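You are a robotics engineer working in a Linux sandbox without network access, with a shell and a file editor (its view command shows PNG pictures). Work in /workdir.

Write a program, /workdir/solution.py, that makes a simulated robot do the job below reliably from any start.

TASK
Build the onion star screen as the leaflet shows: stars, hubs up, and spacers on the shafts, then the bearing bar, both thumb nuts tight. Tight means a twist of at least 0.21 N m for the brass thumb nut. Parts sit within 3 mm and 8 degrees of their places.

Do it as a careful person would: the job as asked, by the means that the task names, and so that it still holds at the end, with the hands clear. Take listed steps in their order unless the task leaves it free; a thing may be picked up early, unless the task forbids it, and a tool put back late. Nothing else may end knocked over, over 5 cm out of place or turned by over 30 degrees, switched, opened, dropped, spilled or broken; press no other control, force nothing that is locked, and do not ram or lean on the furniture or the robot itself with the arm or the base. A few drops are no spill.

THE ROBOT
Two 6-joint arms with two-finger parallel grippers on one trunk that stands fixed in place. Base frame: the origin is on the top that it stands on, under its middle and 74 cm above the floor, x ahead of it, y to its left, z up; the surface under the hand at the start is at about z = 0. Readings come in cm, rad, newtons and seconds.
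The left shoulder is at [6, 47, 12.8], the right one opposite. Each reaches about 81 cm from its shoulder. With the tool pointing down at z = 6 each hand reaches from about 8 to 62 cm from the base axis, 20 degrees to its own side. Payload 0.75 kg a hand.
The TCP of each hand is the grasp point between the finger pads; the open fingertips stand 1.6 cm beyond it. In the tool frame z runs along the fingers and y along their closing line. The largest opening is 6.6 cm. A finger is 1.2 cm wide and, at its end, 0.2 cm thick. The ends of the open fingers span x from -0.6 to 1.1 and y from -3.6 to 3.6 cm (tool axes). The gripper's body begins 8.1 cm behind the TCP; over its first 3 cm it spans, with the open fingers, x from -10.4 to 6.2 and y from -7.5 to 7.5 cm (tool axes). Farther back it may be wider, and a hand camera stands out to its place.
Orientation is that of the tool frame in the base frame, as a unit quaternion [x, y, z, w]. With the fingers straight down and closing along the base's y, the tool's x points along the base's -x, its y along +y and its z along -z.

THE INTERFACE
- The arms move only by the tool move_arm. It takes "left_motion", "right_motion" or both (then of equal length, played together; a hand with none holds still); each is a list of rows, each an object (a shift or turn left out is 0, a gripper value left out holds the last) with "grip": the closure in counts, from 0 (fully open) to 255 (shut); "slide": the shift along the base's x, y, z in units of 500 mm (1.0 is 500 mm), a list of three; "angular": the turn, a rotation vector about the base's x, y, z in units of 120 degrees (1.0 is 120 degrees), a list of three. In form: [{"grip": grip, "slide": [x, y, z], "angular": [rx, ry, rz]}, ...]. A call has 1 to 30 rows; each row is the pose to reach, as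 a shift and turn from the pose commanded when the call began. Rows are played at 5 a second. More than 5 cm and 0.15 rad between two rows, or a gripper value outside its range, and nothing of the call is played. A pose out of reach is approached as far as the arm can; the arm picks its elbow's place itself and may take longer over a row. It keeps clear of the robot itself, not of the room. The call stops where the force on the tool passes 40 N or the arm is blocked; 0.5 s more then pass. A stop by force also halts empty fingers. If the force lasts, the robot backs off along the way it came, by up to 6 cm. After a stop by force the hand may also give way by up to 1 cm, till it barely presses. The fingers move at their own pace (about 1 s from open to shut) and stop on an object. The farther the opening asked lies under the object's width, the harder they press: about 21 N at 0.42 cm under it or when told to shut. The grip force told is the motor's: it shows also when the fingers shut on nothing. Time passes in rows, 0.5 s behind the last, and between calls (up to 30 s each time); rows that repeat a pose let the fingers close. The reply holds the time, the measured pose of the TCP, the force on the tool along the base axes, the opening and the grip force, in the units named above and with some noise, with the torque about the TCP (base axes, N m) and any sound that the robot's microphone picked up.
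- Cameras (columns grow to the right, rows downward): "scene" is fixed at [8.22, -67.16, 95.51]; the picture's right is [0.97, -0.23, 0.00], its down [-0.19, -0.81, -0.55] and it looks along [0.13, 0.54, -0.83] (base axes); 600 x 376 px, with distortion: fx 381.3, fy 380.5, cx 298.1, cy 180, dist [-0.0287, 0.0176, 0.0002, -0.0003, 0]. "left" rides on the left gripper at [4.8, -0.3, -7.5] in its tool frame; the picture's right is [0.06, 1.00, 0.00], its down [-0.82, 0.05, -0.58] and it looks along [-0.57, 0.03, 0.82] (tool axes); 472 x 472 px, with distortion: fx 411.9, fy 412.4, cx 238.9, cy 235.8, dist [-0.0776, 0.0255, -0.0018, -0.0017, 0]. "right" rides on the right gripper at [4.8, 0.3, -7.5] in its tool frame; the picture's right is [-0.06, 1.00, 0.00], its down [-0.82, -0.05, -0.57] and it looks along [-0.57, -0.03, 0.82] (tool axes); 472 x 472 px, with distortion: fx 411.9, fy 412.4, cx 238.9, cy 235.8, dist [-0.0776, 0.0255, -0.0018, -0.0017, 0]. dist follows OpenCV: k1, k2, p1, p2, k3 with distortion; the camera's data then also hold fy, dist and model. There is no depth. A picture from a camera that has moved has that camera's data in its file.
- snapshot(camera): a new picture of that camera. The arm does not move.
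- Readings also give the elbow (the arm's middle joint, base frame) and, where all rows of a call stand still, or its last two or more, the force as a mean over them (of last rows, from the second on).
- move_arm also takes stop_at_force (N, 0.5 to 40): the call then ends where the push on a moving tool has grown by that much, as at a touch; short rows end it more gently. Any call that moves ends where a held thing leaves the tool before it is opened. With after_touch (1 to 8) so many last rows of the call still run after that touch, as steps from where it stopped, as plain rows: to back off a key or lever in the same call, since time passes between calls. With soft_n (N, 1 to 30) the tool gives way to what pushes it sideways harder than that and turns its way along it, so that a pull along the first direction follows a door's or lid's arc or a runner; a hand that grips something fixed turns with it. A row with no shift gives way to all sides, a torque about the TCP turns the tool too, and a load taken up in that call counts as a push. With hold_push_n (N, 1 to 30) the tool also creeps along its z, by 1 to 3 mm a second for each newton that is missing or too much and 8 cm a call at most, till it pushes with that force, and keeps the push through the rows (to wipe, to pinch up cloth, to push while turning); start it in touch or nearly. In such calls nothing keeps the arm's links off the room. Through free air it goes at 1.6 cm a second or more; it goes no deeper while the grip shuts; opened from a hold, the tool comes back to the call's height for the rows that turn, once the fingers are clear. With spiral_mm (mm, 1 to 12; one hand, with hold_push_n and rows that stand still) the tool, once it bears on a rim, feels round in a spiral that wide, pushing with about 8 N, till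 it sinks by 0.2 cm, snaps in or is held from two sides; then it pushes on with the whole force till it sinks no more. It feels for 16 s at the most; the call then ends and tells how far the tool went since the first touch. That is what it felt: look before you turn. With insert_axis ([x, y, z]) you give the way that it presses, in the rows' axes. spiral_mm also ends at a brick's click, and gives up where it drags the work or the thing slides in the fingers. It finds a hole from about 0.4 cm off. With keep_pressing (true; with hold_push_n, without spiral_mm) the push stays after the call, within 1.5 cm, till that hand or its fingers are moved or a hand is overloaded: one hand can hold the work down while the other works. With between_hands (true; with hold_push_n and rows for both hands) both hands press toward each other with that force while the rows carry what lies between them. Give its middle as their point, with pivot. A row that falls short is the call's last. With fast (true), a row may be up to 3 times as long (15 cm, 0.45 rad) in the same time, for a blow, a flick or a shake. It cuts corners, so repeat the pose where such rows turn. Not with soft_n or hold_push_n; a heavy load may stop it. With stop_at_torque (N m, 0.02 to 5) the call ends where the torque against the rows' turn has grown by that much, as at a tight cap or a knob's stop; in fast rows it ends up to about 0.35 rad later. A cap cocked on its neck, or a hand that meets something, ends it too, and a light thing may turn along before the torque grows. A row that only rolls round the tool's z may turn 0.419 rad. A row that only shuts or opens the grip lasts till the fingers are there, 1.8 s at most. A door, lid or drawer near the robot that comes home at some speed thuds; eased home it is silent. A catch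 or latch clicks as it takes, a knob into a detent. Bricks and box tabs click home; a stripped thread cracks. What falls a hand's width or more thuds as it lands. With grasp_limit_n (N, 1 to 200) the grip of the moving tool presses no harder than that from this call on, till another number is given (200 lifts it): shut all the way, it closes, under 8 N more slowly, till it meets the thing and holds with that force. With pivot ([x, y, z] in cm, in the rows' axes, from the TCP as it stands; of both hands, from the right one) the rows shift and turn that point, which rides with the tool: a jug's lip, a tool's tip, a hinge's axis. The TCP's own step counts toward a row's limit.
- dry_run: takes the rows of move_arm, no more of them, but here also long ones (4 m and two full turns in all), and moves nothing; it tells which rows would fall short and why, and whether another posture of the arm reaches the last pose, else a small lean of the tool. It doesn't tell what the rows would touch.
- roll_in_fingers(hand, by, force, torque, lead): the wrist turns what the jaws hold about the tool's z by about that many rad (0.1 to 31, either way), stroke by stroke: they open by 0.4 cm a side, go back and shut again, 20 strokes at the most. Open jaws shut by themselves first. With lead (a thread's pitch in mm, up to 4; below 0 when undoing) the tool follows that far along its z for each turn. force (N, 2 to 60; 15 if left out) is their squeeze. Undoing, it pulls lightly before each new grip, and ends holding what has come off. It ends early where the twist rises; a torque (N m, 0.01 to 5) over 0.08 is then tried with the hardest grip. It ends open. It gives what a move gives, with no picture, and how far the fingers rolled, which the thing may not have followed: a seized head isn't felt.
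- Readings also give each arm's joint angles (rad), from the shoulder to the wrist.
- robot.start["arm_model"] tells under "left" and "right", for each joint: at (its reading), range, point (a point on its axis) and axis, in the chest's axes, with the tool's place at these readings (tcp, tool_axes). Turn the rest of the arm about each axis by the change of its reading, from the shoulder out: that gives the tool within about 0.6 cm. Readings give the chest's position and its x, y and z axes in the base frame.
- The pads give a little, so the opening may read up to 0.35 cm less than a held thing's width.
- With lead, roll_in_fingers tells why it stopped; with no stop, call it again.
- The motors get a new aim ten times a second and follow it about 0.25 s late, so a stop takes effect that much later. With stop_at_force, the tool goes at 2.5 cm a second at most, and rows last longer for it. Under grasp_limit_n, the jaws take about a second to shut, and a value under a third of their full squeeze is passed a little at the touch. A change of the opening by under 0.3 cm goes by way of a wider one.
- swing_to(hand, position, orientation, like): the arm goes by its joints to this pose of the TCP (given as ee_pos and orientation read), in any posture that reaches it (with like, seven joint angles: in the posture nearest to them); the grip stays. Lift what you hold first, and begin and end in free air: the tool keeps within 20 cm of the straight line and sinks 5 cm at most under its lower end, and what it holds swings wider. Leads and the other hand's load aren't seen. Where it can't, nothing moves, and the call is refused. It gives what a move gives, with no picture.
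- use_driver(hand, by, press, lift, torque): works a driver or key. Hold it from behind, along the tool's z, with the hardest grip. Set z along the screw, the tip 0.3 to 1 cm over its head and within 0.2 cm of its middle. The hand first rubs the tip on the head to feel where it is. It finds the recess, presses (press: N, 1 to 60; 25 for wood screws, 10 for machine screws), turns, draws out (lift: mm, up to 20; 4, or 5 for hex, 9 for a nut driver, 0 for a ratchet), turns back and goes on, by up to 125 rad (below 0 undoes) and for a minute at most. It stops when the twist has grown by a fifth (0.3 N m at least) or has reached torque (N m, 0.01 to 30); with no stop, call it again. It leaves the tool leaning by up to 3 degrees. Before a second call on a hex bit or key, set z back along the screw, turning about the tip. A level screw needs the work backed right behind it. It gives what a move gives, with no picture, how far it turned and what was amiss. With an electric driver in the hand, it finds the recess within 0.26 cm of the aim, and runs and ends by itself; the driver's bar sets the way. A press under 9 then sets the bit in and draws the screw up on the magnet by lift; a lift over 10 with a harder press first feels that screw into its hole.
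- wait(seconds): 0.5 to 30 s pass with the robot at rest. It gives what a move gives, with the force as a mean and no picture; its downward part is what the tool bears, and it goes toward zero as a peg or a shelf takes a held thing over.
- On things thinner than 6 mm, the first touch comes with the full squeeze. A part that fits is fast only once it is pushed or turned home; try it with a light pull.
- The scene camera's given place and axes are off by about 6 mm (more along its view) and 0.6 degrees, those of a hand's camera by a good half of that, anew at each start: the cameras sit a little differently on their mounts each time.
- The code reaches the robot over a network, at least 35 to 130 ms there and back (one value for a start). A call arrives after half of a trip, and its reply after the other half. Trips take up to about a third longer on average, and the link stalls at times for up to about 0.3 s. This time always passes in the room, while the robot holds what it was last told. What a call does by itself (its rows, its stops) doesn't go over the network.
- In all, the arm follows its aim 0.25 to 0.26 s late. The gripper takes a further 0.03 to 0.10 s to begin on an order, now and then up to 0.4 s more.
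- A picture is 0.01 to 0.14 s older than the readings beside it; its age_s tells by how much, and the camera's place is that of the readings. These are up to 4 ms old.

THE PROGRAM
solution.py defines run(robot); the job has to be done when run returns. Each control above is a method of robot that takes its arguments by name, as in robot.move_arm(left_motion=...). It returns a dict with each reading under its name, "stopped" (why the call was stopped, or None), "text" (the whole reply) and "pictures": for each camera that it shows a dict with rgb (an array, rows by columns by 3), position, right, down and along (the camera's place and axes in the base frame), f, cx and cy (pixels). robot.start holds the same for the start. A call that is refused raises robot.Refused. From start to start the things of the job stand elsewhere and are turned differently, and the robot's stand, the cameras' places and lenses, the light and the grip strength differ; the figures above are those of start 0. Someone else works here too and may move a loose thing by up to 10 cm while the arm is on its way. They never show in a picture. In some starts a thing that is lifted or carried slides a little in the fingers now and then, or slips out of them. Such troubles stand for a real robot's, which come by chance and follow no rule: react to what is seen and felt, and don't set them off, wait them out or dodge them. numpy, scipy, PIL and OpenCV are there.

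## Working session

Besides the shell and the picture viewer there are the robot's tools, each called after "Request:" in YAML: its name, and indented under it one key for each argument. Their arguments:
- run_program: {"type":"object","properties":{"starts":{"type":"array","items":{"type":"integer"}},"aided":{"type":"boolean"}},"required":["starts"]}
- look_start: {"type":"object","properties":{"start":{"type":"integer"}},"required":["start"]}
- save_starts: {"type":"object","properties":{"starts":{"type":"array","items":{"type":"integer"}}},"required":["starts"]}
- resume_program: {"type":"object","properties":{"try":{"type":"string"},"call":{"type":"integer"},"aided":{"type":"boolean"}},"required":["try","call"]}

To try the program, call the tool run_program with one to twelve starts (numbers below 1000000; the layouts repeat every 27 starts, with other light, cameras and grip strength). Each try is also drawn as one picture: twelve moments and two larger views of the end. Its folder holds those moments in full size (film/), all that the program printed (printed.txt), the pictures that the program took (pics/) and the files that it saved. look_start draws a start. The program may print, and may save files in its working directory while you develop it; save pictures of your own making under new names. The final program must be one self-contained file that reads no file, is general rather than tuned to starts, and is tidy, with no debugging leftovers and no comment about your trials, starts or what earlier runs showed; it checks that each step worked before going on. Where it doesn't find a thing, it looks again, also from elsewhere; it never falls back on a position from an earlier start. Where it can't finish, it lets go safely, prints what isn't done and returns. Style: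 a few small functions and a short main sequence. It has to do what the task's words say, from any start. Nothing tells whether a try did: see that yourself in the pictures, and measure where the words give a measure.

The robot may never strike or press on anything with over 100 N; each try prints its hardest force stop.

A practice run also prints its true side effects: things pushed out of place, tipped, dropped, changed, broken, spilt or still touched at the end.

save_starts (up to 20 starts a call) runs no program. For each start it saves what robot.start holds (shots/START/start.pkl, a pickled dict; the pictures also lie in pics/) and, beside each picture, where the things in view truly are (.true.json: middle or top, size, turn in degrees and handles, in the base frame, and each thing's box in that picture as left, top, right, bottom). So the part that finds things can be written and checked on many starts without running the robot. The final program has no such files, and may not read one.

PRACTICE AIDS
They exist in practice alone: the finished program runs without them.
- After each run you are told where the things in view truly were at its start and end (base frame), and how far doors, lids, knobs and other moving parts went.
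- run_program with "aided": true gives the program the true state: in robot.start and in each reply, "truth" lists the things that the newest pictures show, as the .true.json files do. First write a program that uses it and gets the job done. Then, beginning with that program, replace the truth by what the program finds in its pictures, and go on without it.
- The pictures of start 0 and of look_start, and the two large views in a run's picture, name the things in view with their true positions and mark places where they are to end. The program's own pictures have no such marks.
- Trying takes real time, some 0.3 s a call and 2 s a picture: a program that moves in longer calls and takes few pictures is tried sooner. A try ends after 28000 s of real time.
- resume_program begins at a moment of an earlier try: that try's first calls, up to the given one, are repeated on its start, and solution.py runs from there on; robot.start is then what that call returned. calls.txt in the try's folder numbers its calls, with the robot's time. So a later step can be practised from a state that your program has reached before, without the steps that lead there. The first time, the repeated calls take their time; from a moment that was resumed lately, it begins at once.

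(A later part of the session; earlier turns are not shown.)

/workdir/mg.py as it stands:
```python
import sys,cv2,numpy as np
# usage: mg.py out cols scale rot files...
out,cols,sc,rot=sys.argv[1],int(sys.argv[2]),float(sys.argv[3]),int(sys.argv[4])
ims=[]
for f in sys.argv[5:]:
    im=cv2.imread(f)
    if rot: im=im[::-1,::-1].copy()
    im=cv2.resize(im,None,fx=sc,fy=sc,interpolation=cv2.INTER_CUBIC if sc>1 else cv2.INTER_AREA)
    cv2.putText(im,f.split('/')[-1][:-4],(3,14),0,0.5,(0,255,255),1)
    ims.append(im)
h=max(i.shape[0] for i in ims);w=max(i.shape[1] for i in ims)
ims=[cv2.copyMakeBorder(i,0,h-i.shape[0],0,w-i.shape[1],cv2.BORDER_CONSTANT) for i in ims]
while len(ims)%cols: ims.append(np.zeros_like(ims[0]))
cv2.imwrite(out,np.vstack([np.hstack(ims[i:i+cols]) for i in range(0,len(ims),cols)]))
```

View /workdir/view/a.png

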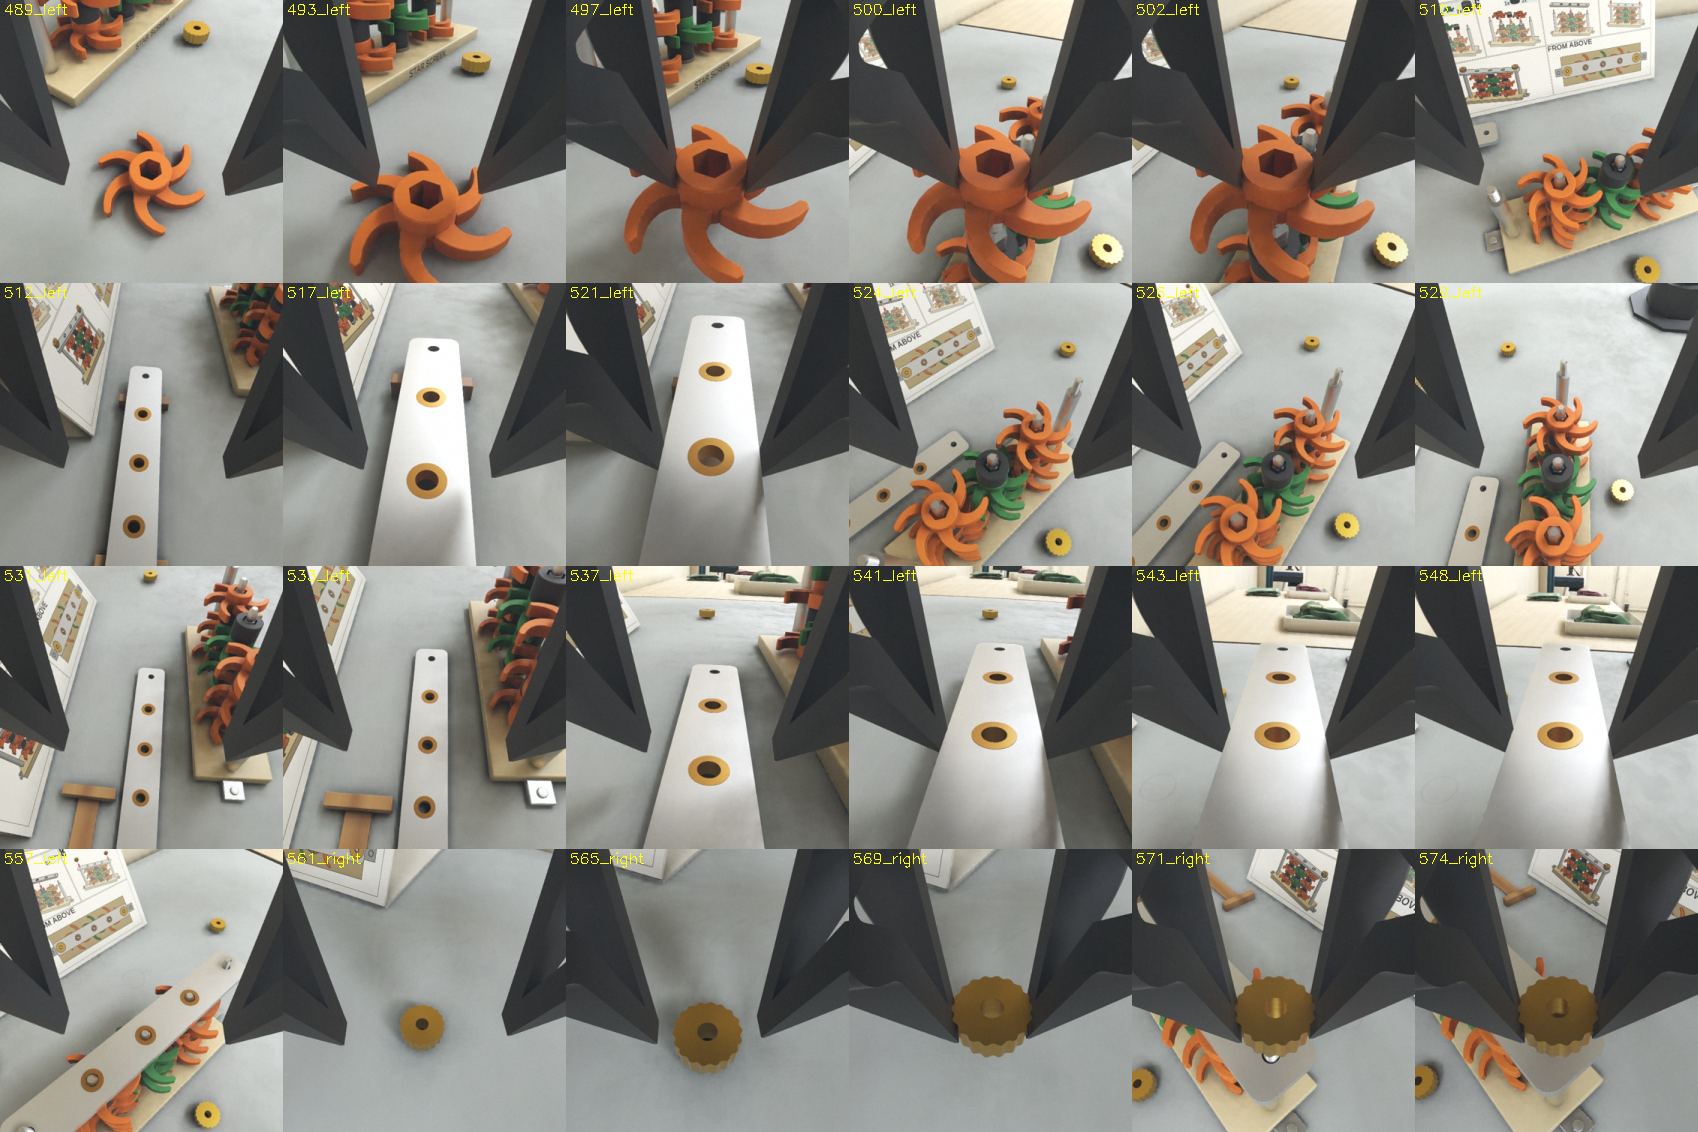

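```bash
cd /workdir && for s in 84 85; do ls runs/038_start$s/pics/*.png | xargs -n1 basename | sed 's/.png//; s/_left/L/; s/_right/R/; s/_scene/S/' | tr '\n' ' '; echo; done; python mg.py view/a.png 14 0.29 1 $(ls runs/038_start84/pics/*.png | sed -n '34,159p'); python mg.py view/b.png 8 0.45 1 $(ls runs/038_start85/pics/*.png | awk -F/ '{n=substr($NF,1,3)+0; if(n>=535 && n<=600 || n>=657&&n<=730) print}')
```

```text
000L 000R 000S 005L 008L 010L 013L 016L 018L 021L 023L 026L 028L 030L 033L 035L 037L 040L 044R 047R 049R 052R 055R 057R 060R 062R 065R 067R 069R 072R 074R 076R 079R 083R 087R 092R 095R 098R 110R 112R 117R 121R 124R 129R 141R 144L 149L 153L 156L 159L 171L 175L 179L 185L 192L 198R 204R 209R 211R 215R 228R 233L 237L 240L 242L 246L 250L 253L 255L 264L 267L 271L 275L 277L 281L 293L 297R 301R 305R 307R 309R 319R 321R 325R 329R 332R 335R 344R 349L 353L 357L 360L 362L 372L 376R 381R 386R 388R 393R 402R 404R 408R 413R 415R 417R 429R 431R 435R 439R 441R 444R 455R 457R 461R 465R 467R 470R 479R 481R 485R 489R 491R 495R 504R 508L 512L 516L 518L 521L 530L 532L 536L 540L 542L 549L 557L 561R 565R 570R 572R 574R 587R 591R 598R 604R 611R 618R 624R 631R 637R 644R 650R 656R 663R 667R 678R 682L 686L 690L 692L 697L 714L 717L 724L 731L 737L 748L 754L 760L 767L 774L 785L 792L 
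000L 000R 000S 005L 008L 010L 013L 016L 018L 021L 023L 026L 028L 030L 033L 035L 037L 040L 044R 047R 049R 052R 055R 057R 060R 062R 065R 067R 069R 072R 074R 076R 079R 084L 089L 093L 096L 099L 114L 118R 122R 127R 129R 133R 144R 148L 153L 158L 160L 162L 172L 177R 182R 186R 189R 193R 205R 208L 213L 217L 219L 222L 232L 235L 239L 243L 245L 248L 261L 264L 270L 275L 277L 279L 293L 297R 302R 308R 312R 316R 325R 329L 333L 337L 339L 341L 351L 354R 358R 363R 365R 368R 379R 381R 387R 391R 393R 395R 406R 409R 414R 418R 420R 426R 435R 437R 441R 445R 447R 449R 459R 461R 465R 469R 471R 474R 483R 486L 490L 494L 496L 498L 507L 509L 513L 517L 519L 524L 535L 539R 543R 556R 558R 562R 566R 568R 575R 588R 591R 600R 606R 613R 619R 625R 631R 638R 644R 650R 656R 666L 670L 680L 682L 686L 690L 697L 699L 704L 708L 710L 712L 727L 730L 739L 745L 751L 757L 763L 770L 777L 783L 791L 797L 
```

View /workdir/view/a.png

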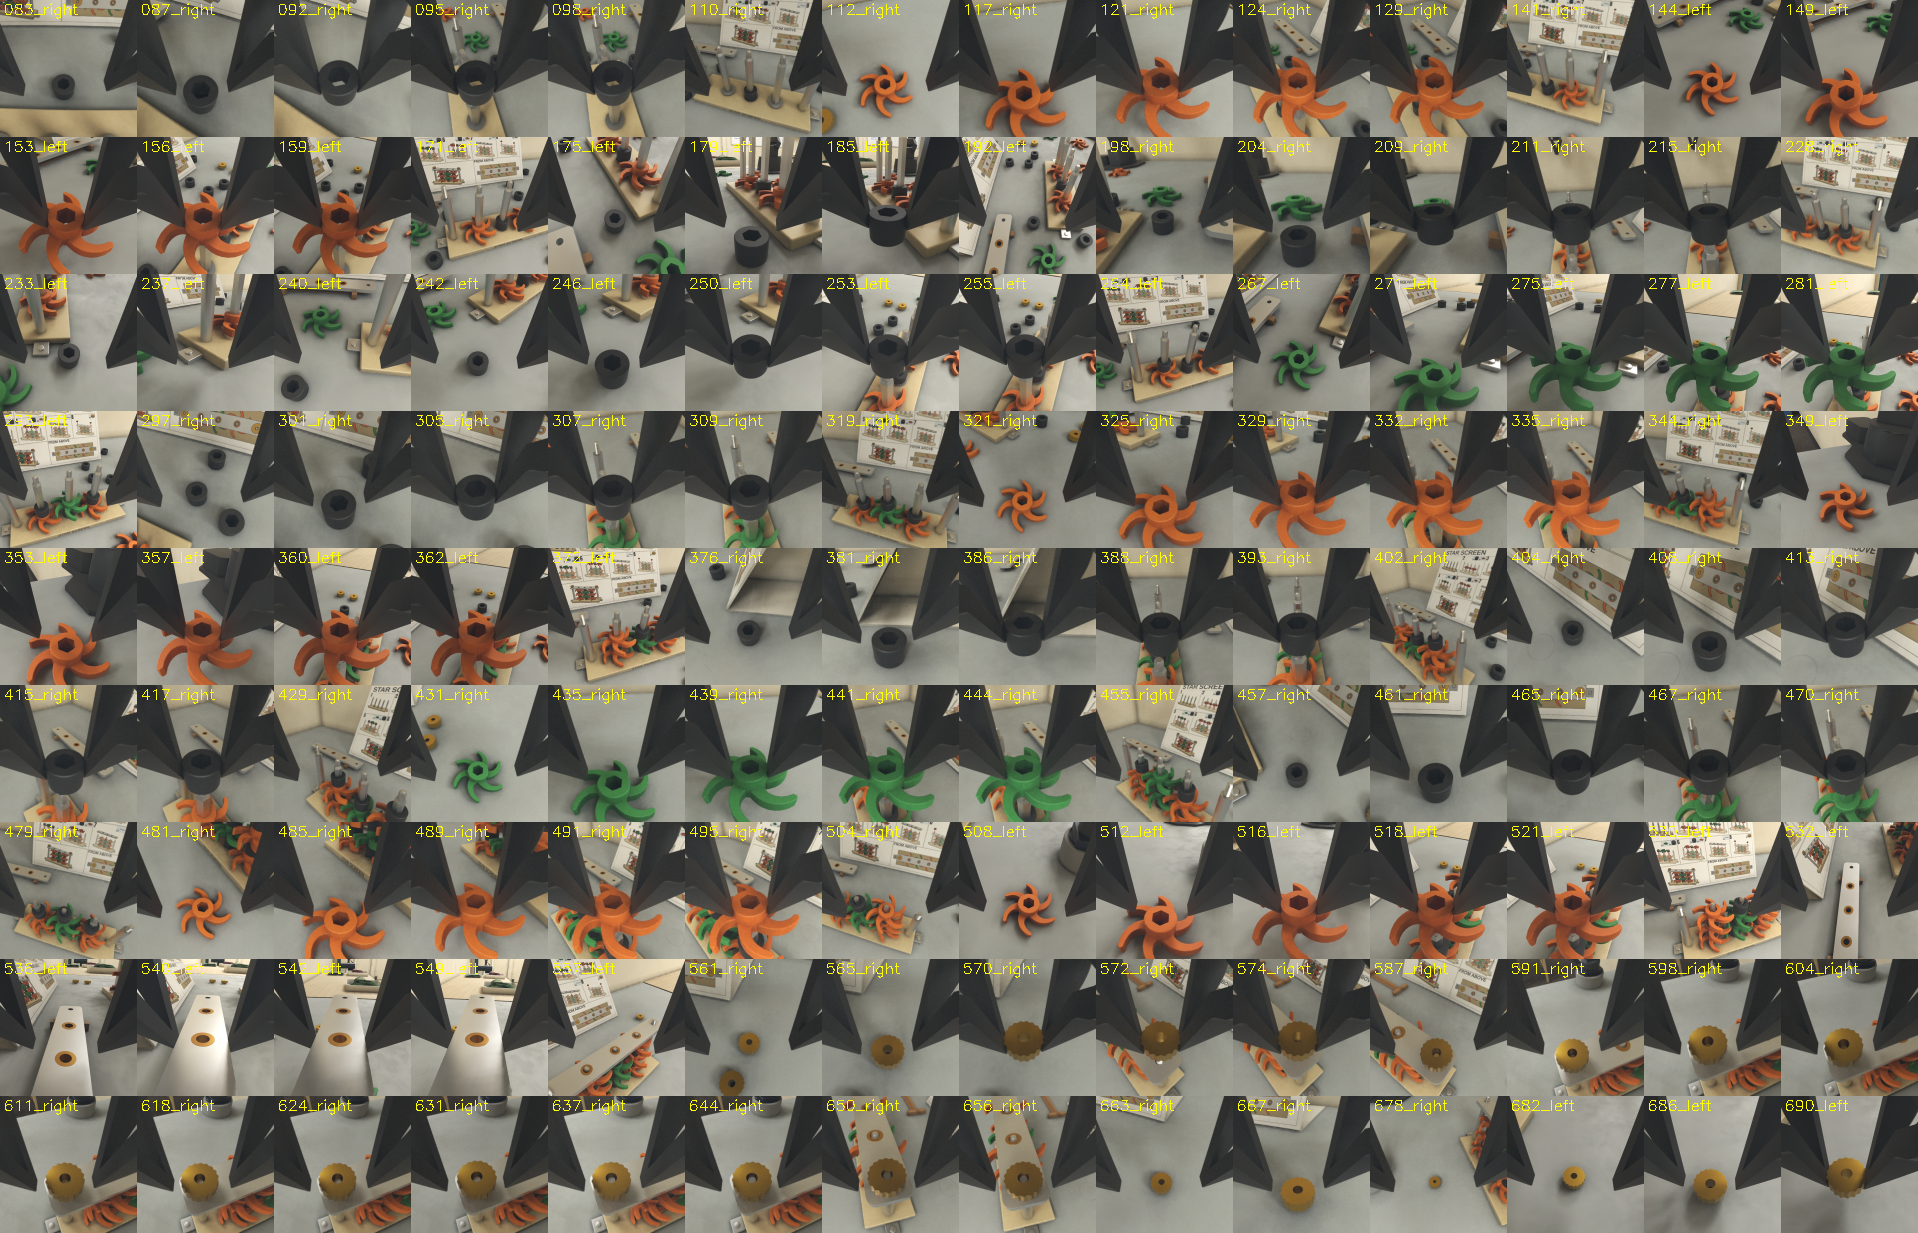

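View /workdir/view/b.png

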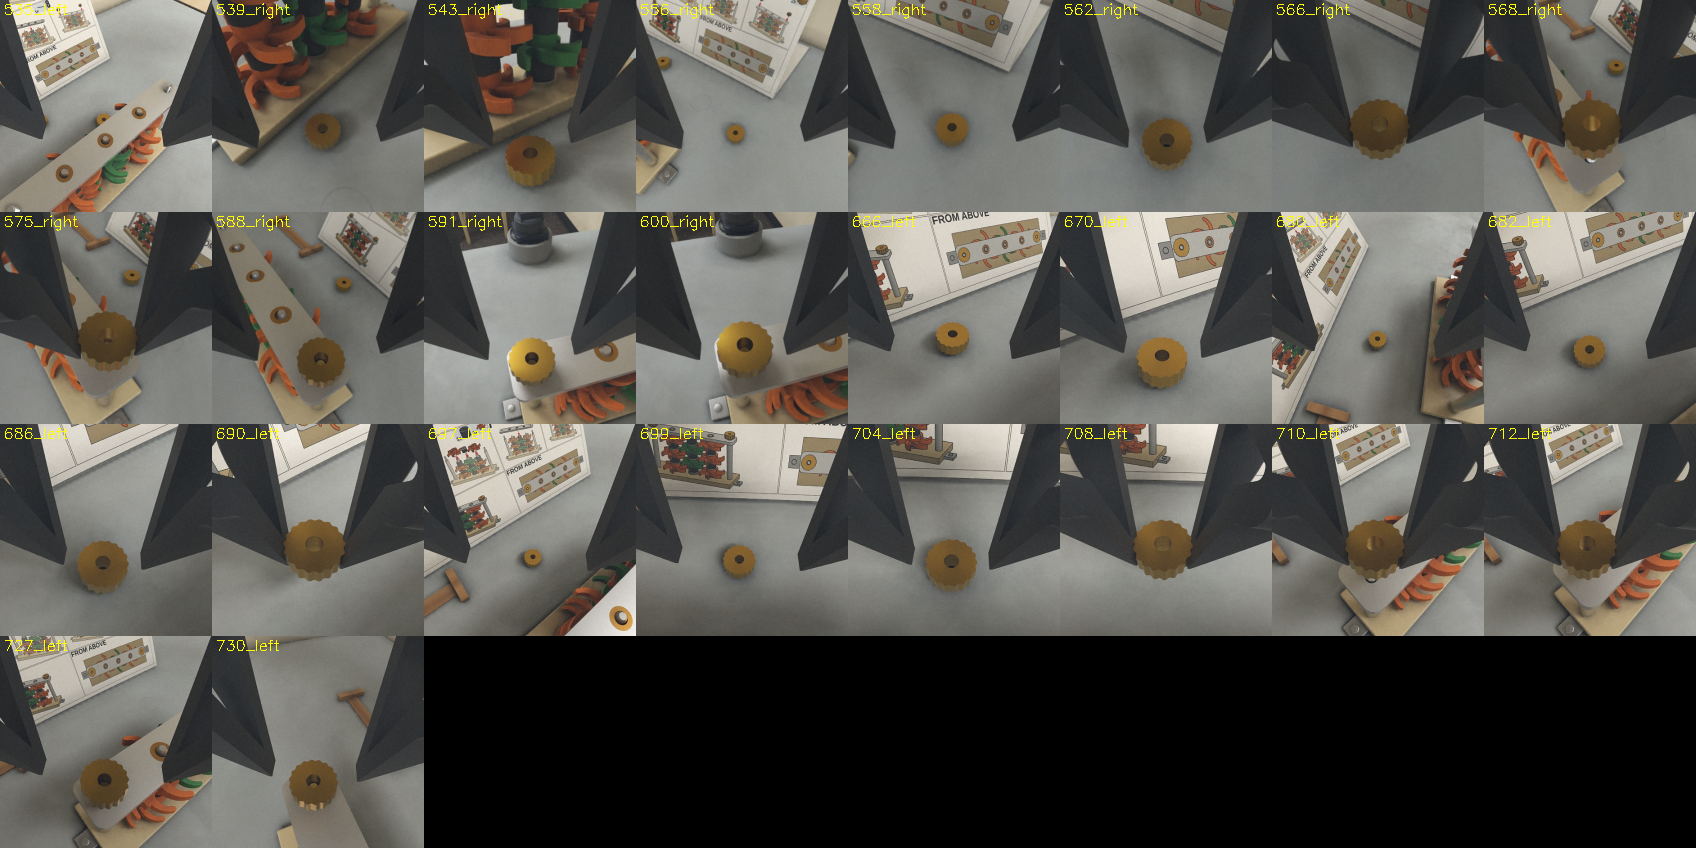

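Request:
run_program:
  starts: [86,87,88,89,90,91,92,93,94,95,96,97]

```text
start 86: the program ran to its end; ended at 1332 s after 702 calls; force stops 0; side effects: none; picture: runs/039_start86/film.png
truly, at the start (base frame, cm): cleaning star middle [23.7, 36.9, 1.1], turned 174.0 degrees; hex spacer middle [39.2, -3.4, 1.1], turned 90.0 degrees; cleaning star middle [13.3, -5.2, 1.1], turned 161.0 degrees; hex spacer middle [49.5, 8.5, 1.1], turned -29.0 degrees; cleaning star middle [41.8, 26.0, 1.1], turned -76.0 degrees; hex spacer middle [47.3, -9.4, 1.1], turned 150.0 degrees; cleaning star middle [39.1, -39.0, 1.1], turned 147.0 degrees; hex spacer middle [18.4, -16.2, 1.1], turned 44.0 degrees; cleaning star middle [19.8, 20.3, 1.1], turned -75.0 degrees; hex spacer middle [41.7, 13.2, 1.1], turned 48.0 degrees; cleaning star middle [10.1, -30.2, 1.1], turned -109.0 degrees; hex spacer middle [20.1, 5.5, 1.1], turned 151.0 degrees; cleaning star middle [36.7, -24.2, 1.1], turned 98.0 degrees; hex spacer middle [20.2, -24.8, 1.1], turned -27.0 degrees; cleaning star middle [36.3, 42.9, 1.1], turned -35.0 degrees; bearing bar middle [54.8, 30.9, 1.8], turned -85.0 degrees
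truly, at the end (base frame, cm): cleaning star middle [32.5, 9.9, 7.3], turned -149.0 degrees; hex spacer middle [32.5, 4.0, 2.9], turned -150.0 degrees; cleaning star middle [32.5, -1.9, 11.6], turned 151.0 degrees; hex spacer middle [32.5, 9.9, 5.1], turned -29.0 degrees; cleaning star middle [32.5, 4.0, 5.1], turned -90.0 degrees; hex spacer middle [32.5, 9.9, 9.4], turned -150.0 degrees; cleaning star middle [32.5, -1.9, 2.9], turned -149.0 degrees; hex spacer middle [32.5, 4.0, 11.6], turned 32.0 degrees; cleaning star middle [32.5, 9.9, 11.6], turned -90.0 degrees; hex spacer middle [32.5, -1.9, 5.1], turned 29.0 degrees; cleaning star middle [32.5, 4.0, 9.4], turned -90.0 degrees; hex spacer middle [32.5, 4.0, 7.3], turned 151.0 degrees; cleaning star middle [32.5, -1.9, 7.3], turned 149.0 degrees; hex spacer middle [32.5, -1.9, 9.4], turned -90.0 degrees; cleaning star middle [32.5, 9.9, 2.9], turned -90.0 degrees; bearing bar middle [32.4, 4.1, 13.4], turned -90.0 degrees

start 87: the program ran to its end; ended at 1339 s after 715 calls; force stops 0; side effects: none; picture: runs/039_start87/film.png
truly, at the start (base frame, cm): cleaning star middle [17.5, 35.5, 1.1], turned 74.0 degrees; hex spacer middle [45.5, -6.4, 1.1], turned 44.0 degrees; cleaning star middle [23.8, -24.5, 1.1], turned -175.0 degrees; hex spacer middle [11.8, -4.0, 1.1], turned 180.0 degrees; cleaning star middle [37.7, 23.9, 1.1], turned -100.0 degrees; hex spacer middle [50.0, -38.0, 1.1], turned -135.0 degrees; cleaning star middle [51.2, -46.5, 1.1], turned -84.0 degrees; hex spacer middle [40.3, -21.2, 1.1], turned -120.0 degrees; cleaning star middle [13.9, 10.6, 1.1], turned 168.0 degrees; hex spacer middle [26.4, 2.1, 1.1], turned -164.0 degrees; cleaning star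 middle [36.6, -46.0, 1.1], turned 105.0 degrees; hex spacer middle [37.7, 11.8, 1.1], turned -44.0 degrees; cleaning star middle [40.9, -30.0, 1.1], turned 175.0 degrees; hex spacer middle [48.9, -20.6, 1.1], turned -48.0 degrees; cleaning star middle [35.6, 38.2, 1.1], turned -25.0 degrees; bearing bar middle [48.1, 19.5, 1.8], turned -87.0 degrees
truly, at the end (base frame, cm): cleaning star middle [32.5, -0.1, 7.3], turned -30.0 degrees; hex spacer middle [32.5, -6.0, 7.3], turned 90.0 degrees; cleaning star middle [32.5, -11.9, 11.6], turned -150.0 degrees; hex spacer middle [32.5, -0.1, 9.4], turned 150.0 degrees; cleaning star middle [32.5, -6.0, 5.1], turned -150.0 degrees; hex spacer middle [32.5, -11.9, 5.1], turned -89.0 degrees; cleaning star middle [32.5, -11.9, 2.9], turned -30.0 degrees; hex spacer middle [32.5, -11.9, 9.4], turned -151.0 degrees; cleaning star middle [32.5, -0.1, 11.6], turned 150.0 degrees; hex spacer middle [32.5, -6.0, 2.9], turned 150.0 degrees; cleaning star middle [32.5, -6.0, 9.4], turned 151.0 degrees; hex spacer middle [32.5, -0.1, 5.1], turned 31.0 degrees; cleaning star middle [32.5, -11.9, 7.3], turned -151.0 degrees; hex spacer middle [32.5, -6.0, 11.6], turned -29.0 degrees; cleaning star middle [32.5, -0.1, 2.9], turned -90.0 degrees; bearing bar middle [32.6, -6.0, 13.4], turned -90.0 degrees

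start 88: the program ran to its end; ended at 1284 s after 685 calls; force stops 0; side effects: none; picture: runs/039_start88/film.png
truly, at the start (base frame, cm): cleaning star middle [20.2, 43.6, 1.1], turned 41.0 degrees; hex spacer middle [39.3, -5.8, 1.1], turned -5.0 degrees; cleaning star middle [18.5, -6.1, 1.1], turned 111.0 degrees; hex spacer middle [21.3, 8.6, 1.1], turned 35.0 degrees; cleaning star middle [33.7, 31.9, 1.1], turned -19.0 degrees; hex spacer middle [34.4, 7.6, 1.1], turned 90.0 degrees; cleaning star middle [38.3, -39.6, 1.1], turned -36.0 degrees; hex spacer middle [22.9, -17.8, 1.1], turned 129.0 degrees; cleaning star middle [6.3, 18.7, 1.1], turned 82.0 degrees; hex spacer middle [30.1, 20.7, 1.1], turned -42.0 degrees; cleaning star middle [16.6, -35.1, 1.1], turned 9.0 degrees; hex spacer middle [40.9, 4.7, 1.1], turned 35.0 degrees; cleaning star middle [32.9, -20.4, 1.1], turned 112.0 degrees; hex spacer middle [12.3, 3.9, 1.1], turned 27.0 degrees; cleaning star middle [39.1, 49.9, 1.1], turned 6.0 degrees; bearing bar middle [43.7, 26.5, 1.8], turned -88.0 degrees
truly, at the end (base frame, cm): cleaning star middle [27.5, 9.9, 7.3], turned 31.0 degrees; cleaning star middle [27.5, -1.9, 11.6], turned 151.0 degrees; cleaning star middle [27.5, 4.0, 5.1], turned -30.0 degrees; cleaning star middle [27.5, -1.9, 2.9], turned 30.0 degrees; cleaning star middle [27.5, 9.9, 11.6], turned 90.0 degrees; hex spacer middle [27.5, 9.9, 5.1], turned 30.0 degrees; cleaning star middle [27.5, 4.0, 9.4], turned 30.0 degrees; cleaning star middle [27.5, -1.9, 7.3], turned 148.0 degrees; cleaning star middle [27.5, 9.9, 2.9], turned -30.0 degrees; bearing bar middle [27.4, 4.1, 13.4], turned -90.0 degrees; brass thumb nut middle [27.5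, -7.8, 14.6], turned -81.0 degrees; brass thumb nut middle [27.5, 15.8, 14.6], turned -82.0 degrees; wooden rest middle [43.7, 26.5, 0.7], turned -88.0 degrees

start 89: the program ran to its end; ended at 1395 s after 735 calls; force stops 0; side effects: none; picture: runs/039_start89/film.png
truly, at the start (base frame, cm): cleaning star middle [17.7, 34.3, 1.1], turned 78.0 degrees; hex spacer middle [40.3, 9.6, 1.1], turned 8.0 degrees; cleaning star middle [19.2, -6.2, 1.1], turned -161.0 degrees; hex spacer middle [14.8, -15.0, 1.1], turned -167.0 degrees; cleaning star middle [46.4, -9.0, 1.1], turned 168.0 degrees; hex spacer middle [18.2, 14.4, 1.1], turned 143.0 degrees; cleaning star middle [52.6, -47.5, 1.1], turned 70.0 degrees; cleaning star middle [22.0, 5.8, 1.1], turned 171.0 degrees; hex spacer middle [29.9, 15.6, 1.1], turned -22.0 degrees; cleaning star middle [31.0, -45.3, 1.1], turned 163.0 degrees; hex spacer middle [37.6, 15.7, 1.1], turned -121.0 degrees; cleaning star middle [36.7, -32.7, 1.1], turned 162.0 degrees; hex spacer middle [47.1, -27.5, 1.1], turned 133.0 degrees; cleaning star middle [36.7, 31.8, 1.1], turned -48.0 degrees; bearing bar middle [49.7, 17.9, 1.8], turned -90.0 degrees; brass thumb nut middle [46.4, -35.1, 0.8], turned -129.0 degrees
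truly, at the end (base frame, cm): cleaning star middle [32.5, -0.1, 2.9], turned -30.0 degrees; cleaning star middle [32.5, -11.9, 11.6], turned -151.0 degrees; hex spacer middle [32.5, -6.0, 2.9], turned -150.0 degrees; cleaning star middle [32.5, -6.0, 5.1], turned -152.0 degrees; cleaning star middle [32.5, -11.9, 2.9], turned 150.0 degrees; cleaning star middle [32.5, -0.1, 11.6], turned 150.0 degrees; cleaning star middle [32.5, -6.0, 9.4], turned -149.0 degrees; cleaning star middle [32.5, -11.9, 7.3], turned -151.0 degrees; cleaning star middle [32.5, -0.1, 7.3], turned -88.0 degrees; bearing bar middle [32.4, -6.0, 13.4], turned -90.0 degrees; brass thumb nut middle [32.5, 5.8, 14.6], turned 140.0 degrees; wooden rest middle [49.7, 17.9, 0.7], turned -90.0 degrees
Trying again: the spacer has moved.
Trying again: the spacer isn't as it was.

start 90: the program ran to its end; ended at 1374 s after 724 calls; force stops 0; side effects: none; picture: runs/039_start90/film.png
truly, at the start (base frame, cm): cleaning star middle [24.9, 49.4, 1.1], turned -17.0 degrees; hex spacer middle [18.9, 13.4, 1.1], turned 12.0 degrees; cleaning star middle [17.6, 0.2, 1.1], turned 101.0 degrees; hex spacer middle [47.7, -15.1, 1.1], turned -8.0 degrees; cleaning star middle [38.4, 31.8, 1.1], turned -49.0 degrees; hex spacer middle [43.1, 10.4, 1.1], turned -173.0 degrees; cleaning star middle [10.1, -34.1, 1.1], turned 13.0 degrees; hex spacer middle [40.4, 2.0, 1.1], turned -173.0 degrees; cleaning star middle [19.9, 28.9, 1.1], turned -60.0 degrees; hex spacer middle [61.8, 33.9, 1.1], turned 35.0 degrees; cleaning star middle [34.9, -26.7, 1.1], turned 125.0 degrees; hex spacer middle [35.8, 20.4, 1.1], turned 88.0 degrees; cleaning star middle [29.1, -14.8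, 1.1], turned 87.0 degrees; hex spacer middle [39.1, -5.7, 1.1], turned -129.0 degrees; cleaning star middle [39.0, 46.9, 1.1], turned -160.0 degrees; bearing bar middle [49.5, 29.5, 1.8], turned -90.0 degrees
truly, at the end (base frame, cm): cleaning star middle [32.5, 9.9, 7.3], turned -29.0 degrees; cleaning star middle [32.5, -1.9, 11.6], turned 90.0 degrees; cleaning star middle [32.5, 4.0, 5.1], turned -89.0 degrees; cleaning star middle [32.5, -1.9, 7.3], turned 90.0 degrees; cleaning star middle [32.5, 9.9, 11.6], turned 31.0 degrees; cleaning star middle [32.5, 4.0, 9.4], turned 151.0 degrees; cleaning star middle [32.5, -1.9, 2.9], turned 30.0 degrees; cleaning star middle [32.5, 9.9, 2.9], turned 150.0 degrees; bearing bar middle [32.4, 4.1, 13.4], turned -90.0 degrees; brass thumb nut middle [32.5, 15.8, 14.6], turned 58.0 degrees; brass thumb nut middle [32.5, -7.8, 14.6], turned -42.0 degrees; wooden rest middle [49.5, 29.5, 0.7], turned -90.0 degrees
Trying again: the orange star has moved.
Trying again: the orange star isn't as it was.

start 91: the program ran to its end; ended at 1351 s after 710 calls; force stops 0; side effects: none; picture: runs/039_start91/film.png
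truly, at the start (base frame, cm): cleaning star middle [31.2, 45.3, 1.1], turned 33.0 degrees; hex spacer middle [37.0, 15.4, 1.1], turned 122.0 degrees; cleaning star middle [16.6, -11.5, 1.1], turned 99.0 degrees; hex spacer middle [21.8, 20.0, 1.1], turned -180.0 degrees; cleaning star middle [34.0, 27.0, 1.1], turned -56.0 degrees; hex spacer middle [36.1, 1.3, 1.1], turned -48.0 degrees; cleaning star middle [32.2, -35.7, 1.1], turned 93.0 degrees; hex spacer middle [38.3, -5.4, 1.1], turned 55.0 degrees; cleaning star middle [12.1, 4.0, 1.1], turned -12.0 degrees; cleaning star middle [20.6, -26.3, 1.1], turned 166.0 degrees; hex spacer middle [36.9, 9.2, 1.1], turned -51.0 degrees; cleaning star middle [34.8, -15.8, 1.1], turned -26.0 degrees; hex spacer middle [59.1, -26.6, 1.1], turned -90.0 degrees; cleaning star middle [17.6, 30.8, 1.1], turned -8.0 degrees; bearing bar middle [44.5, 29.5, 1.8], turned -90.0 degrees; brass thumb nut middle [43.3, 0.0, 0.8], turned -96.0 degrees
truly, at the end (base frame, cm): cleaning star middle [27.5, 9.9, 2.9], turned -30.0 degrees; cleaning star middle [27.5, -1.9, 11.6], turned 90.0 degrees; hex spacer middle [27.5, 9.9, 5.1], turned 150.0 degrees; cleaning star middle [27.5, 4.0, 5.1], turned -89.0 degrees; cleaning star middle [27.5, -1.9, 2.9], turned 150.0 degrees; cleaning star middle [27.5, 9.9, 11.6], turned 31.0 degrees; cleaning star middle [27.5, 4.0, 9.4], turned 150.0 degrees; cleaning star middle [27.5, -1.9, 7.3], turned -30.0 degrees; cleaning star middle [27.5, 9.9, 7.3], turned 92.0 degrees; bearing bar middle [27.5, 4.1, 13.4], turned -90.0 degrees; brass thumb nut middle [27.5, 15.8, 14.6], turned 159.0 degrees; brass thumb nut middle [27.5, -7.8, 14.6], turned 98.0 degrees; wooden rest middle [44.5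, 29.5, 0.7], turned -90.0 degrees
Trying again: the spacer has moved.
Trying again: the spacer isn't as it was.

start 92: the program ran to its end; ended at 1345 s after 715 calls; force stops 0; side effects: none; picture: runs/039_start92/film.png
truly, at the start (base frame, cm): cleaning star middle [23.5, 37.6, 1.1], turned 111.0 degrees; hex spacer middle [43.7, 4.6, 1.1], turned 39.0 degrees; cleaning star middle [10.5, -17.5, 1.1], turned -12.0 degrees; hex spacer middle [49.9, -21.1, 1.1], turned 60.0 degrees; cleaning star middle [16.3, 9.5, 1.1], turned 91.0 degrees; hex spacer middle [53.2, -38.1, 1.1], turned 41.0 degrees; cleaning star middle [28.9, -46.5, 1.1], turned 40.0 degrees; hex spacer middle [26.1, 14.8, 1.1], turned -115.0 degrees; cleaning star middle [23.2, 24.3, 1.1], turned -3.0 degrees; hex spacer middle [40.8, -12.3, 1.1], turned -109.0 degrees; cleaning star middle [40.5, -25.5, 1.1], turned 49.0 degrees; hex spacer middle [49.1, -4.2, 1.1], turned 63.0 degrees; cleaning star middle [22.8, -15.3, 1.1], turned 153.0 degrees; hex spacer middle [62.6, -26.5, 1.1], turned -146.0 degrees; cleaning star middle [35.6, 36.8, 1.1], turned -10.0 degrees; bearing bar middle [49.5, 24.5, 1.8], turned -90.0 degrees
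truly, at the end (base frame, cm): cleaning star middle [32.5, 4.9, 2.9], turned 150.0 degrees; hex spacer middle [32.5, 4.9, 9.4], turned -30.0 degrees; cleaning star middle [32.5, -6.9, 7.3], turned -30.0 degrees; hex spacer middle [32.5, -1.0, 11.6], turned 90.0 degrees; cleaning star middle [32.5, -1.0, 5.1], turned 90.0 degrees; hex spacer middle [32.5, -6.9, 5.1], turned 91.0 degrees; cleaning star middle [32.5, -6.9, 2.9], turned 90.0 degrees; hex spacer middle [32.5, 4.9, 5.1], turned -89.0 degrees; cleaning star middle [32.5, 4.9, 11.6], turned -29.0 degrees; hex spacer middle [32.5, -1.0, 2.9], turned -90.0 degrees; cleaning star middle [32.5, -1.0, 9.4], turned 90.0 degrees; hex spacer middle [32.5, -1.0, 7.3], turned 90.0 degrees; cleaning star middle [32.5, -6.9, 11.6], turned 150.0 degrees; hex spacer middle [32.5, -6.9, 9.4], turned -90.0 degrees; cleaning star middle [32.5, 4.9, 7.3], turned -30.0 degrees; bearing bar middle [32.5, -1.1, 13.4], turned -90.0 degrees

start 93: the program ran to its end; ended at 1338 s after 712 calls; force stops 0; side effects: none; picture: runs/039_start93/film.png
truly, at the start (base frame, cm): cleaning star middle [20.1, 41.7, 1.1], turned 108.0 degrees; hex spacer middle [13.4, 20.6, 1.1], turned -120.0 degrees; cleaning star middle [23.5, -10.8, 1.1], turned -137.0 degrees; hex spacer middle [43.6, 10.7, 1.1], turned -105.0 degrees; cleaning star middle [37.1, 22.4, 1.1], turned -61.0 degrees; hex spacer middle [19.0, 5.6, 1.1], turned 134.0 degrees; cleaning star middle [34.8, -39.0, 1.1], turned 147.0 degrees; hex spacer middle [24.8, 1.3, 1.1], turned -147.0 degrees; cleaning star middle [22.2, 27.1, 1.1], turned 83.0 degrees; hex spacer middle [49.5, -8.7, 1.1], turned 72.0 degrees; cleaning star middle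 [8.0, -30.4, 1.1], turned -152.0 degrees; hex spacer middle [50.5, 4.6, 1.1], turned -4.0 degrees; cleaning star middle [40.4, -8.6, 1.1], turned -129.0 degrees; hex spacer middle [38.5, 1.0, 1.1], turned -100.0 degrees; cleaning star middle [39.3, 42.2, 1.1], turned 44.0 degrees; bearing bar middle [49.5, 29.5, 1.8], turned -90.0 degrees
truly, at the end (base frame, cm): cleaning star middle [32.5, 9.9, 7.3], turned 29.0 degrees; hex spacer middle [32.5, 9.9, 5.1], turned -91.0 degrees; cleaning star middle [32.5, -1.9, 7.3], turned -90.0 degrees; hex spacer middle [32.5, 9.9, 9.4], turned -150.0 degrees; cleaning star middle [32.5, 4.0, 5.1], turned -31.0 degrees; cleaning star middle [32.5, -1.9, 2.9], turned -150.0 degrees; hex spacer middle [32.5, 4.0, 2.9], turned -90.0 degrees; cleaning star middle [32.5, 9.9, 11.6], turned 90.0 degrees; cleaning star middle [32.5, 4.0, 9.4], turned -30.0 degrees; cleaning star middle [32.5, -1.9, 11.6], turned 150.0 degrees; cleaning star middle [32.5, 9.9, 2.9], turned -30.0 degrees; bearing bar middle [32.5, 4.1, 13.4], turned -90.0 degrees; brass thumb nut middle [32.5, -7.8, 14.6], turned -122.0 degrees; brass thumb nut middle [32.5, 15.8, 14.6], turned 118.0 degrees; wooden rest middle [49.5, 29.5, 0.7], turned -90.0 degrees
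Trying again: the orange star doesn't come up with the fingers.

start 94: the program ran to its end; ended at 1369 s after 754 calls; force stops 0; side effects: none; picture: runs/039_start94/film.png
truly, at the start (base frame, cm): cleaning star middle [21.4, 44.0, 1.1], turned -7.0 degrees; hex spacer middle [17.4, 19.6, 1.1], turned 136.0 degrees; cleaning star middle [41.6, -10.8, 1.1], turned 179.0 degrees; hex spacer middle [18.1, -2.9, 1.1], turned -14.0 degrees; cleaning star middle [37.4, 16.2, 1.1], turned 22.0 degrees; hex spacer middle [18.6, 27.6, 1.1], turned -92.0 degrees; cleaning star middle [62.0, -34.1, 1.1], turned -64.0 degrees; hex spacer middle [36.5, -25.5, 1.1], turned -78.0 degrees; cleaning star middle [20.7, 9.6, 1.1], turned -139.0 degrees; hex spacer middle [23.2, -10.0, 1.1], turned -16.0 degrees; cleaning star middle [42.5, -41.1, 1.1], turned -18.0 degrees; hex spacer middle [50.1, -24.5, 1.1], turned -118.0 degrees; cleaning star middle [25.8, -47.1, 1.1], turned 133.0 degrees; hex spacer middle [44.1, 4.6, 1.1], turned -48.0 degrees; cleaning star middle [35.1, 42.6, 1.1], turned 80.0 degrees; bearing bar middle [49.5, 24.5, 1.8], turned -90.0 degrees
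truly, at the end (base frame, cm): cleaning star middle [32.5, 4.9, 2.9], turned -90.0 degrees; cleaning star middle [32.5, -6.9, 11.6], turned -150.0 degrees; cleaning star middle [32.5, -1.0, 5.1], turned 31.0 degrees; cleaning star middle [32.5, -6.9, 7.3], turned -31.0 degrees; cleaning star middle [32.5, 4.9, 11.6], turned -149.0 degrees; cleaning star middle [32.5, -1.0, 9.4], turned 30.0 degrees; cleaning star middle [32.5, -6.9, 2.9], turned -150.0 degrees; cleaning star middle [32.5, 4.9, 7.3], turned 31.0 degrees; bearing bar middle [32.4, -1.0, 13.4], turned -90.0 degrees; brass thumb nut middle [32.5, 10.8, 14.6], turned -41.0 degrees; brass thumb nut middle [32.5, -12.8, 14.6], turned 179.0 degrees; wooden rest middle [49.5, 24.5, 0.7], turned -90.0 degrees
Trying again: the thumb nut sits askew in the fingers.

start 95: the program ran to its end; ended at 1379 s after 728 calls; force stops 0; side effects: none; picture: runs/039_start95/film.png
truly, at the start (base frame, cm): cleaning star middle [7.9, 32.3, 1.1], turned 120.0 degrees; hex spacer middle [13.9, 22.1, 1.1], turned -120.0 degrees; cleaning star middle [14.7, -24.4, 1.1], turned -86.0 degrees; hex spacer middle [13.4, -0.8, 1.1], turned -67.0 degrees; cleaning star middle [38.4, 12.2, 1.1], turned -45.0 degrees; hex spacer middle [24.9, -24.0, 1.1], turned 100.0 degrees; cleaning star middle [40.0, -35.6, 1.1], turned 72.0 degrees; hex spacer middle [49.1, -42.9, 1.1], turned 6.0 degrees; cleaning star middle [23.3, 12.2, 1.1], turned -178.0 degrees; hex spacer middle [40.5, -3.1, 1.1], turned -7.0 degrees; cleaning star middle [17.4, -37.1, 1.1], turned 93.0 degrees; cleaning star middle [44.7, -24.2, 1.1], turned -167.0 degrees; hex spacer middle [50.5, -4.5, 1.1], turned -93.0 degrees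; cleaning star middle [60.8, 27.4, 1.1], turned 77.0 degrees; bearing bar middle [49.5, 19.5, 1.8], turned -90.0 degrees; brass thumb nut middle [44.9, -12.2, 0.8], turned -39.0 degrees
truly, at the end (base frame, cm): cleaning star middle [32.5, -0.1, 2.9], turned -30.0 degrees; hex spacer middle [32.5, -0.1, 5.1], turned -90.0 degrees; cleaning star middle [32.5, -11.9, 7.3], turned -91.0 degrees; hex spacer middle [32.5, -0.1, 9.4], turned -90.0 degrees; cleaning star middle [32.5, -6.0, 5.1], turned -30.0 degrees; cleaning star middle [32.5, -11.9, 2.9], turned 90.0 degrees; cleaning star middle [32.5, -0.1, 11.6], turned -148.0 degrees; hex spacer middle [32.5, -6.0, 2.9], turned 30.0 degrees; cleaning star middle [32.5, -6.0, 9.4], turned 90.0 degrees; cleaning star middle [32.5, -0.1, 7.3], turned 91.0 degrees; bearing bar middle [32.5, -6.0, 13.4], turned -90.0 degrees; brass thumb nut middle [32.5, 5.8, 14.6], turned -5.0 degrees; wooden rest middle [49.5, 19.5, 0.7], turned -90.0 degrees

start 96: the program ran to its end; ended at 1398 s after 720 calls; force stops 0; side effects: none; picture: runs/039_start96/film.png
truly, at the start (base frame, cm): cleaning star middle [25.4, 23.1, 1.1], turned -114.0 degrees; hex spacer middle [58.7, 22.1, 1.1], turned -74.0 degrees; cleaning star middle [22.0, -6.8, 1.1], turned -116.0 degrees; hex spacer middle [35.6, 23.8, 1.1], turned -47.0 degrees; cleaning star middle [38.0, 12.4, 1.1], turned 176.0 degrees; hex spacer middle [38.8, -13.5, 1.1], turned -70.0 degrees; cleaning star middle [33.8, -45.2, 1.1], turned 48.0 degrees; cleaning star middle [20.1, 9.9, 1.1], turned 170.0 degrees; hex spacer middle [42.0, -5.2, 1.1], turned -40.0 degrees; cleaning star middle [20.1, -44.2, 1.1], turned -91.0 degrees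; hex spacer middle [41.1, 4.3, 1.1], turned -30.0 degrees; cleaning star middle [39.2, -29.7, 1.1], turned 102.0 degrees; hex spacer middle [29.4, -21.0, 1.1], turned 39.0 degrees; cleaning star middle [32.4, 36.1, 1.1], turned 36.0 degrees; bearing bar middle [48.7, 18.3, 1.8], turned -92.0 degrees; brass thumb nut middle [60.1, -32.4, 0.8], turned -92.0 degrees
truly, at the end (base frame, cm): cleaning star middle [32.5, -0.1, 7.3], turned -150.0 degrees; cleaning star middle [32.5, -11.9, 11.6], turned -90.0 degrees; cleaning star middle [32.5, -6.0, 5.1], turned 149.0 degrees; cleaning star middle [32.5, -11.9, 2.9], turned 90.0 degrees; cleaning star middle [32.5, -0.1, 11.6], turned 150.0 degrees; cleaning star middle [32.5, -11.9, 7.3], turned 149.0 degrees; cleaning star middle [32.5, -0.1, 2.9], turned 30.0 degrees; bearing bar middle [32.4, -5.9, 13.4], turned -90.0 degrees; brass thumb nut middle [32.5, 5.8, 14.6], turned -21.0 degrees; brass thumb nut middle [32.5, -17.8, 14.6], turned -102.0 degrees; wooden rest middle [48.7, 18.3, 0.7], turned -92.0 degrees
Trying again: the orange star has moved.
Trying again: the orange star isn't as it was.

start 97: the program ran to its end; ended at 1409 s after 709 calls; force stops 0; side effects: none; picture: runs/039_start97/film.png
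truly, at the start (base frame, cm): cleaning star middle [7.3, 28.4, 1.1], turned -120.0 degrees; hex spacer middle [39.2, 20.8, 1.1], turned -42.0 degrees; cleaning star middle [13.7, -23.3, 1.1], turned 126.0 degrees; hex spacer middle [38.7, -4.7, 1.1], turned -177.0 degrees; cleaning star middle [23.2, 7.1, 1.1], turned 114.0 degrees; hex spacer middle [24.3, -10.8, 1.1], turned 165.0 degrees; cleaning star middle [49.8, -40.6, 1.1], turned 77.0 degrees; hex spacer middle [23.3, -17.2, 1.1], turned 98.0 degrees; cleaning star middle [28.9, 26.8, 1.1], turned 24.0 degrees; hex spacer middle [25.8, -4.8, 1.1], turned 86.0 degrees; cleaning star middle [20.8, -40.5, 1.1], turned 83.0 degrees; hex spacer middle [46.5, -3.5, 1.1], turned -54.0 degrees; cleaning star middle [32.3, -33.8, 1.1], turned 169.0 degrees; hex spacer middle [18.6, -7.1, 1.1], turned 35.0 degrees; cleaning star middle [21.6, 42.9, 1.1], turned 102.0 degrees; bearing bar middle [46.5, 28.9, 1.8], turned -90.0 degrees
truly, at the end (base frame, cm): cleaning star middle [32.5, 9.9, 7.3], turned 30.0 degrees; cleaning star middle [32.5, -1.9, 11.6], turned 90.0 degrees; hex spacer middle [32.5, 4.0, 2.9], turned 90.0 degrees; cleaning star middle [32.5, 4.0, 5.1], turned 90.0 degrees; cleaning star middle [32.5, -1.9, 2.9], turned 149.0 degrees; cleaning star middle [32.5, 9.9, 11.6], turned 30.0 degrees; cleaning star middle [32.5, 4.0, 9.4], turned -30.0 degrees; cleaning star middle [32.5, -1.9, 7.3], turned -150.0 degrees; hex spacer middle [32.5, 9.9, 9.4], turned 29.0 degrees; cleaning star middle [32.5, 9.9, 2.9], turned 30.0 degrees; bearing bar middle [32.4, 4.1, 13.4], turned -90.0 degrees; brass thumb nut middle [32.5, 15.8, 14.6], turned -101.0 degrees; brass thumb nut middle [32.5,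 -7.8, 14.6], turned 119.0 degrees; wooden rest middle [46.5, 28.9, 0.7], turned -90.0 degrees
```

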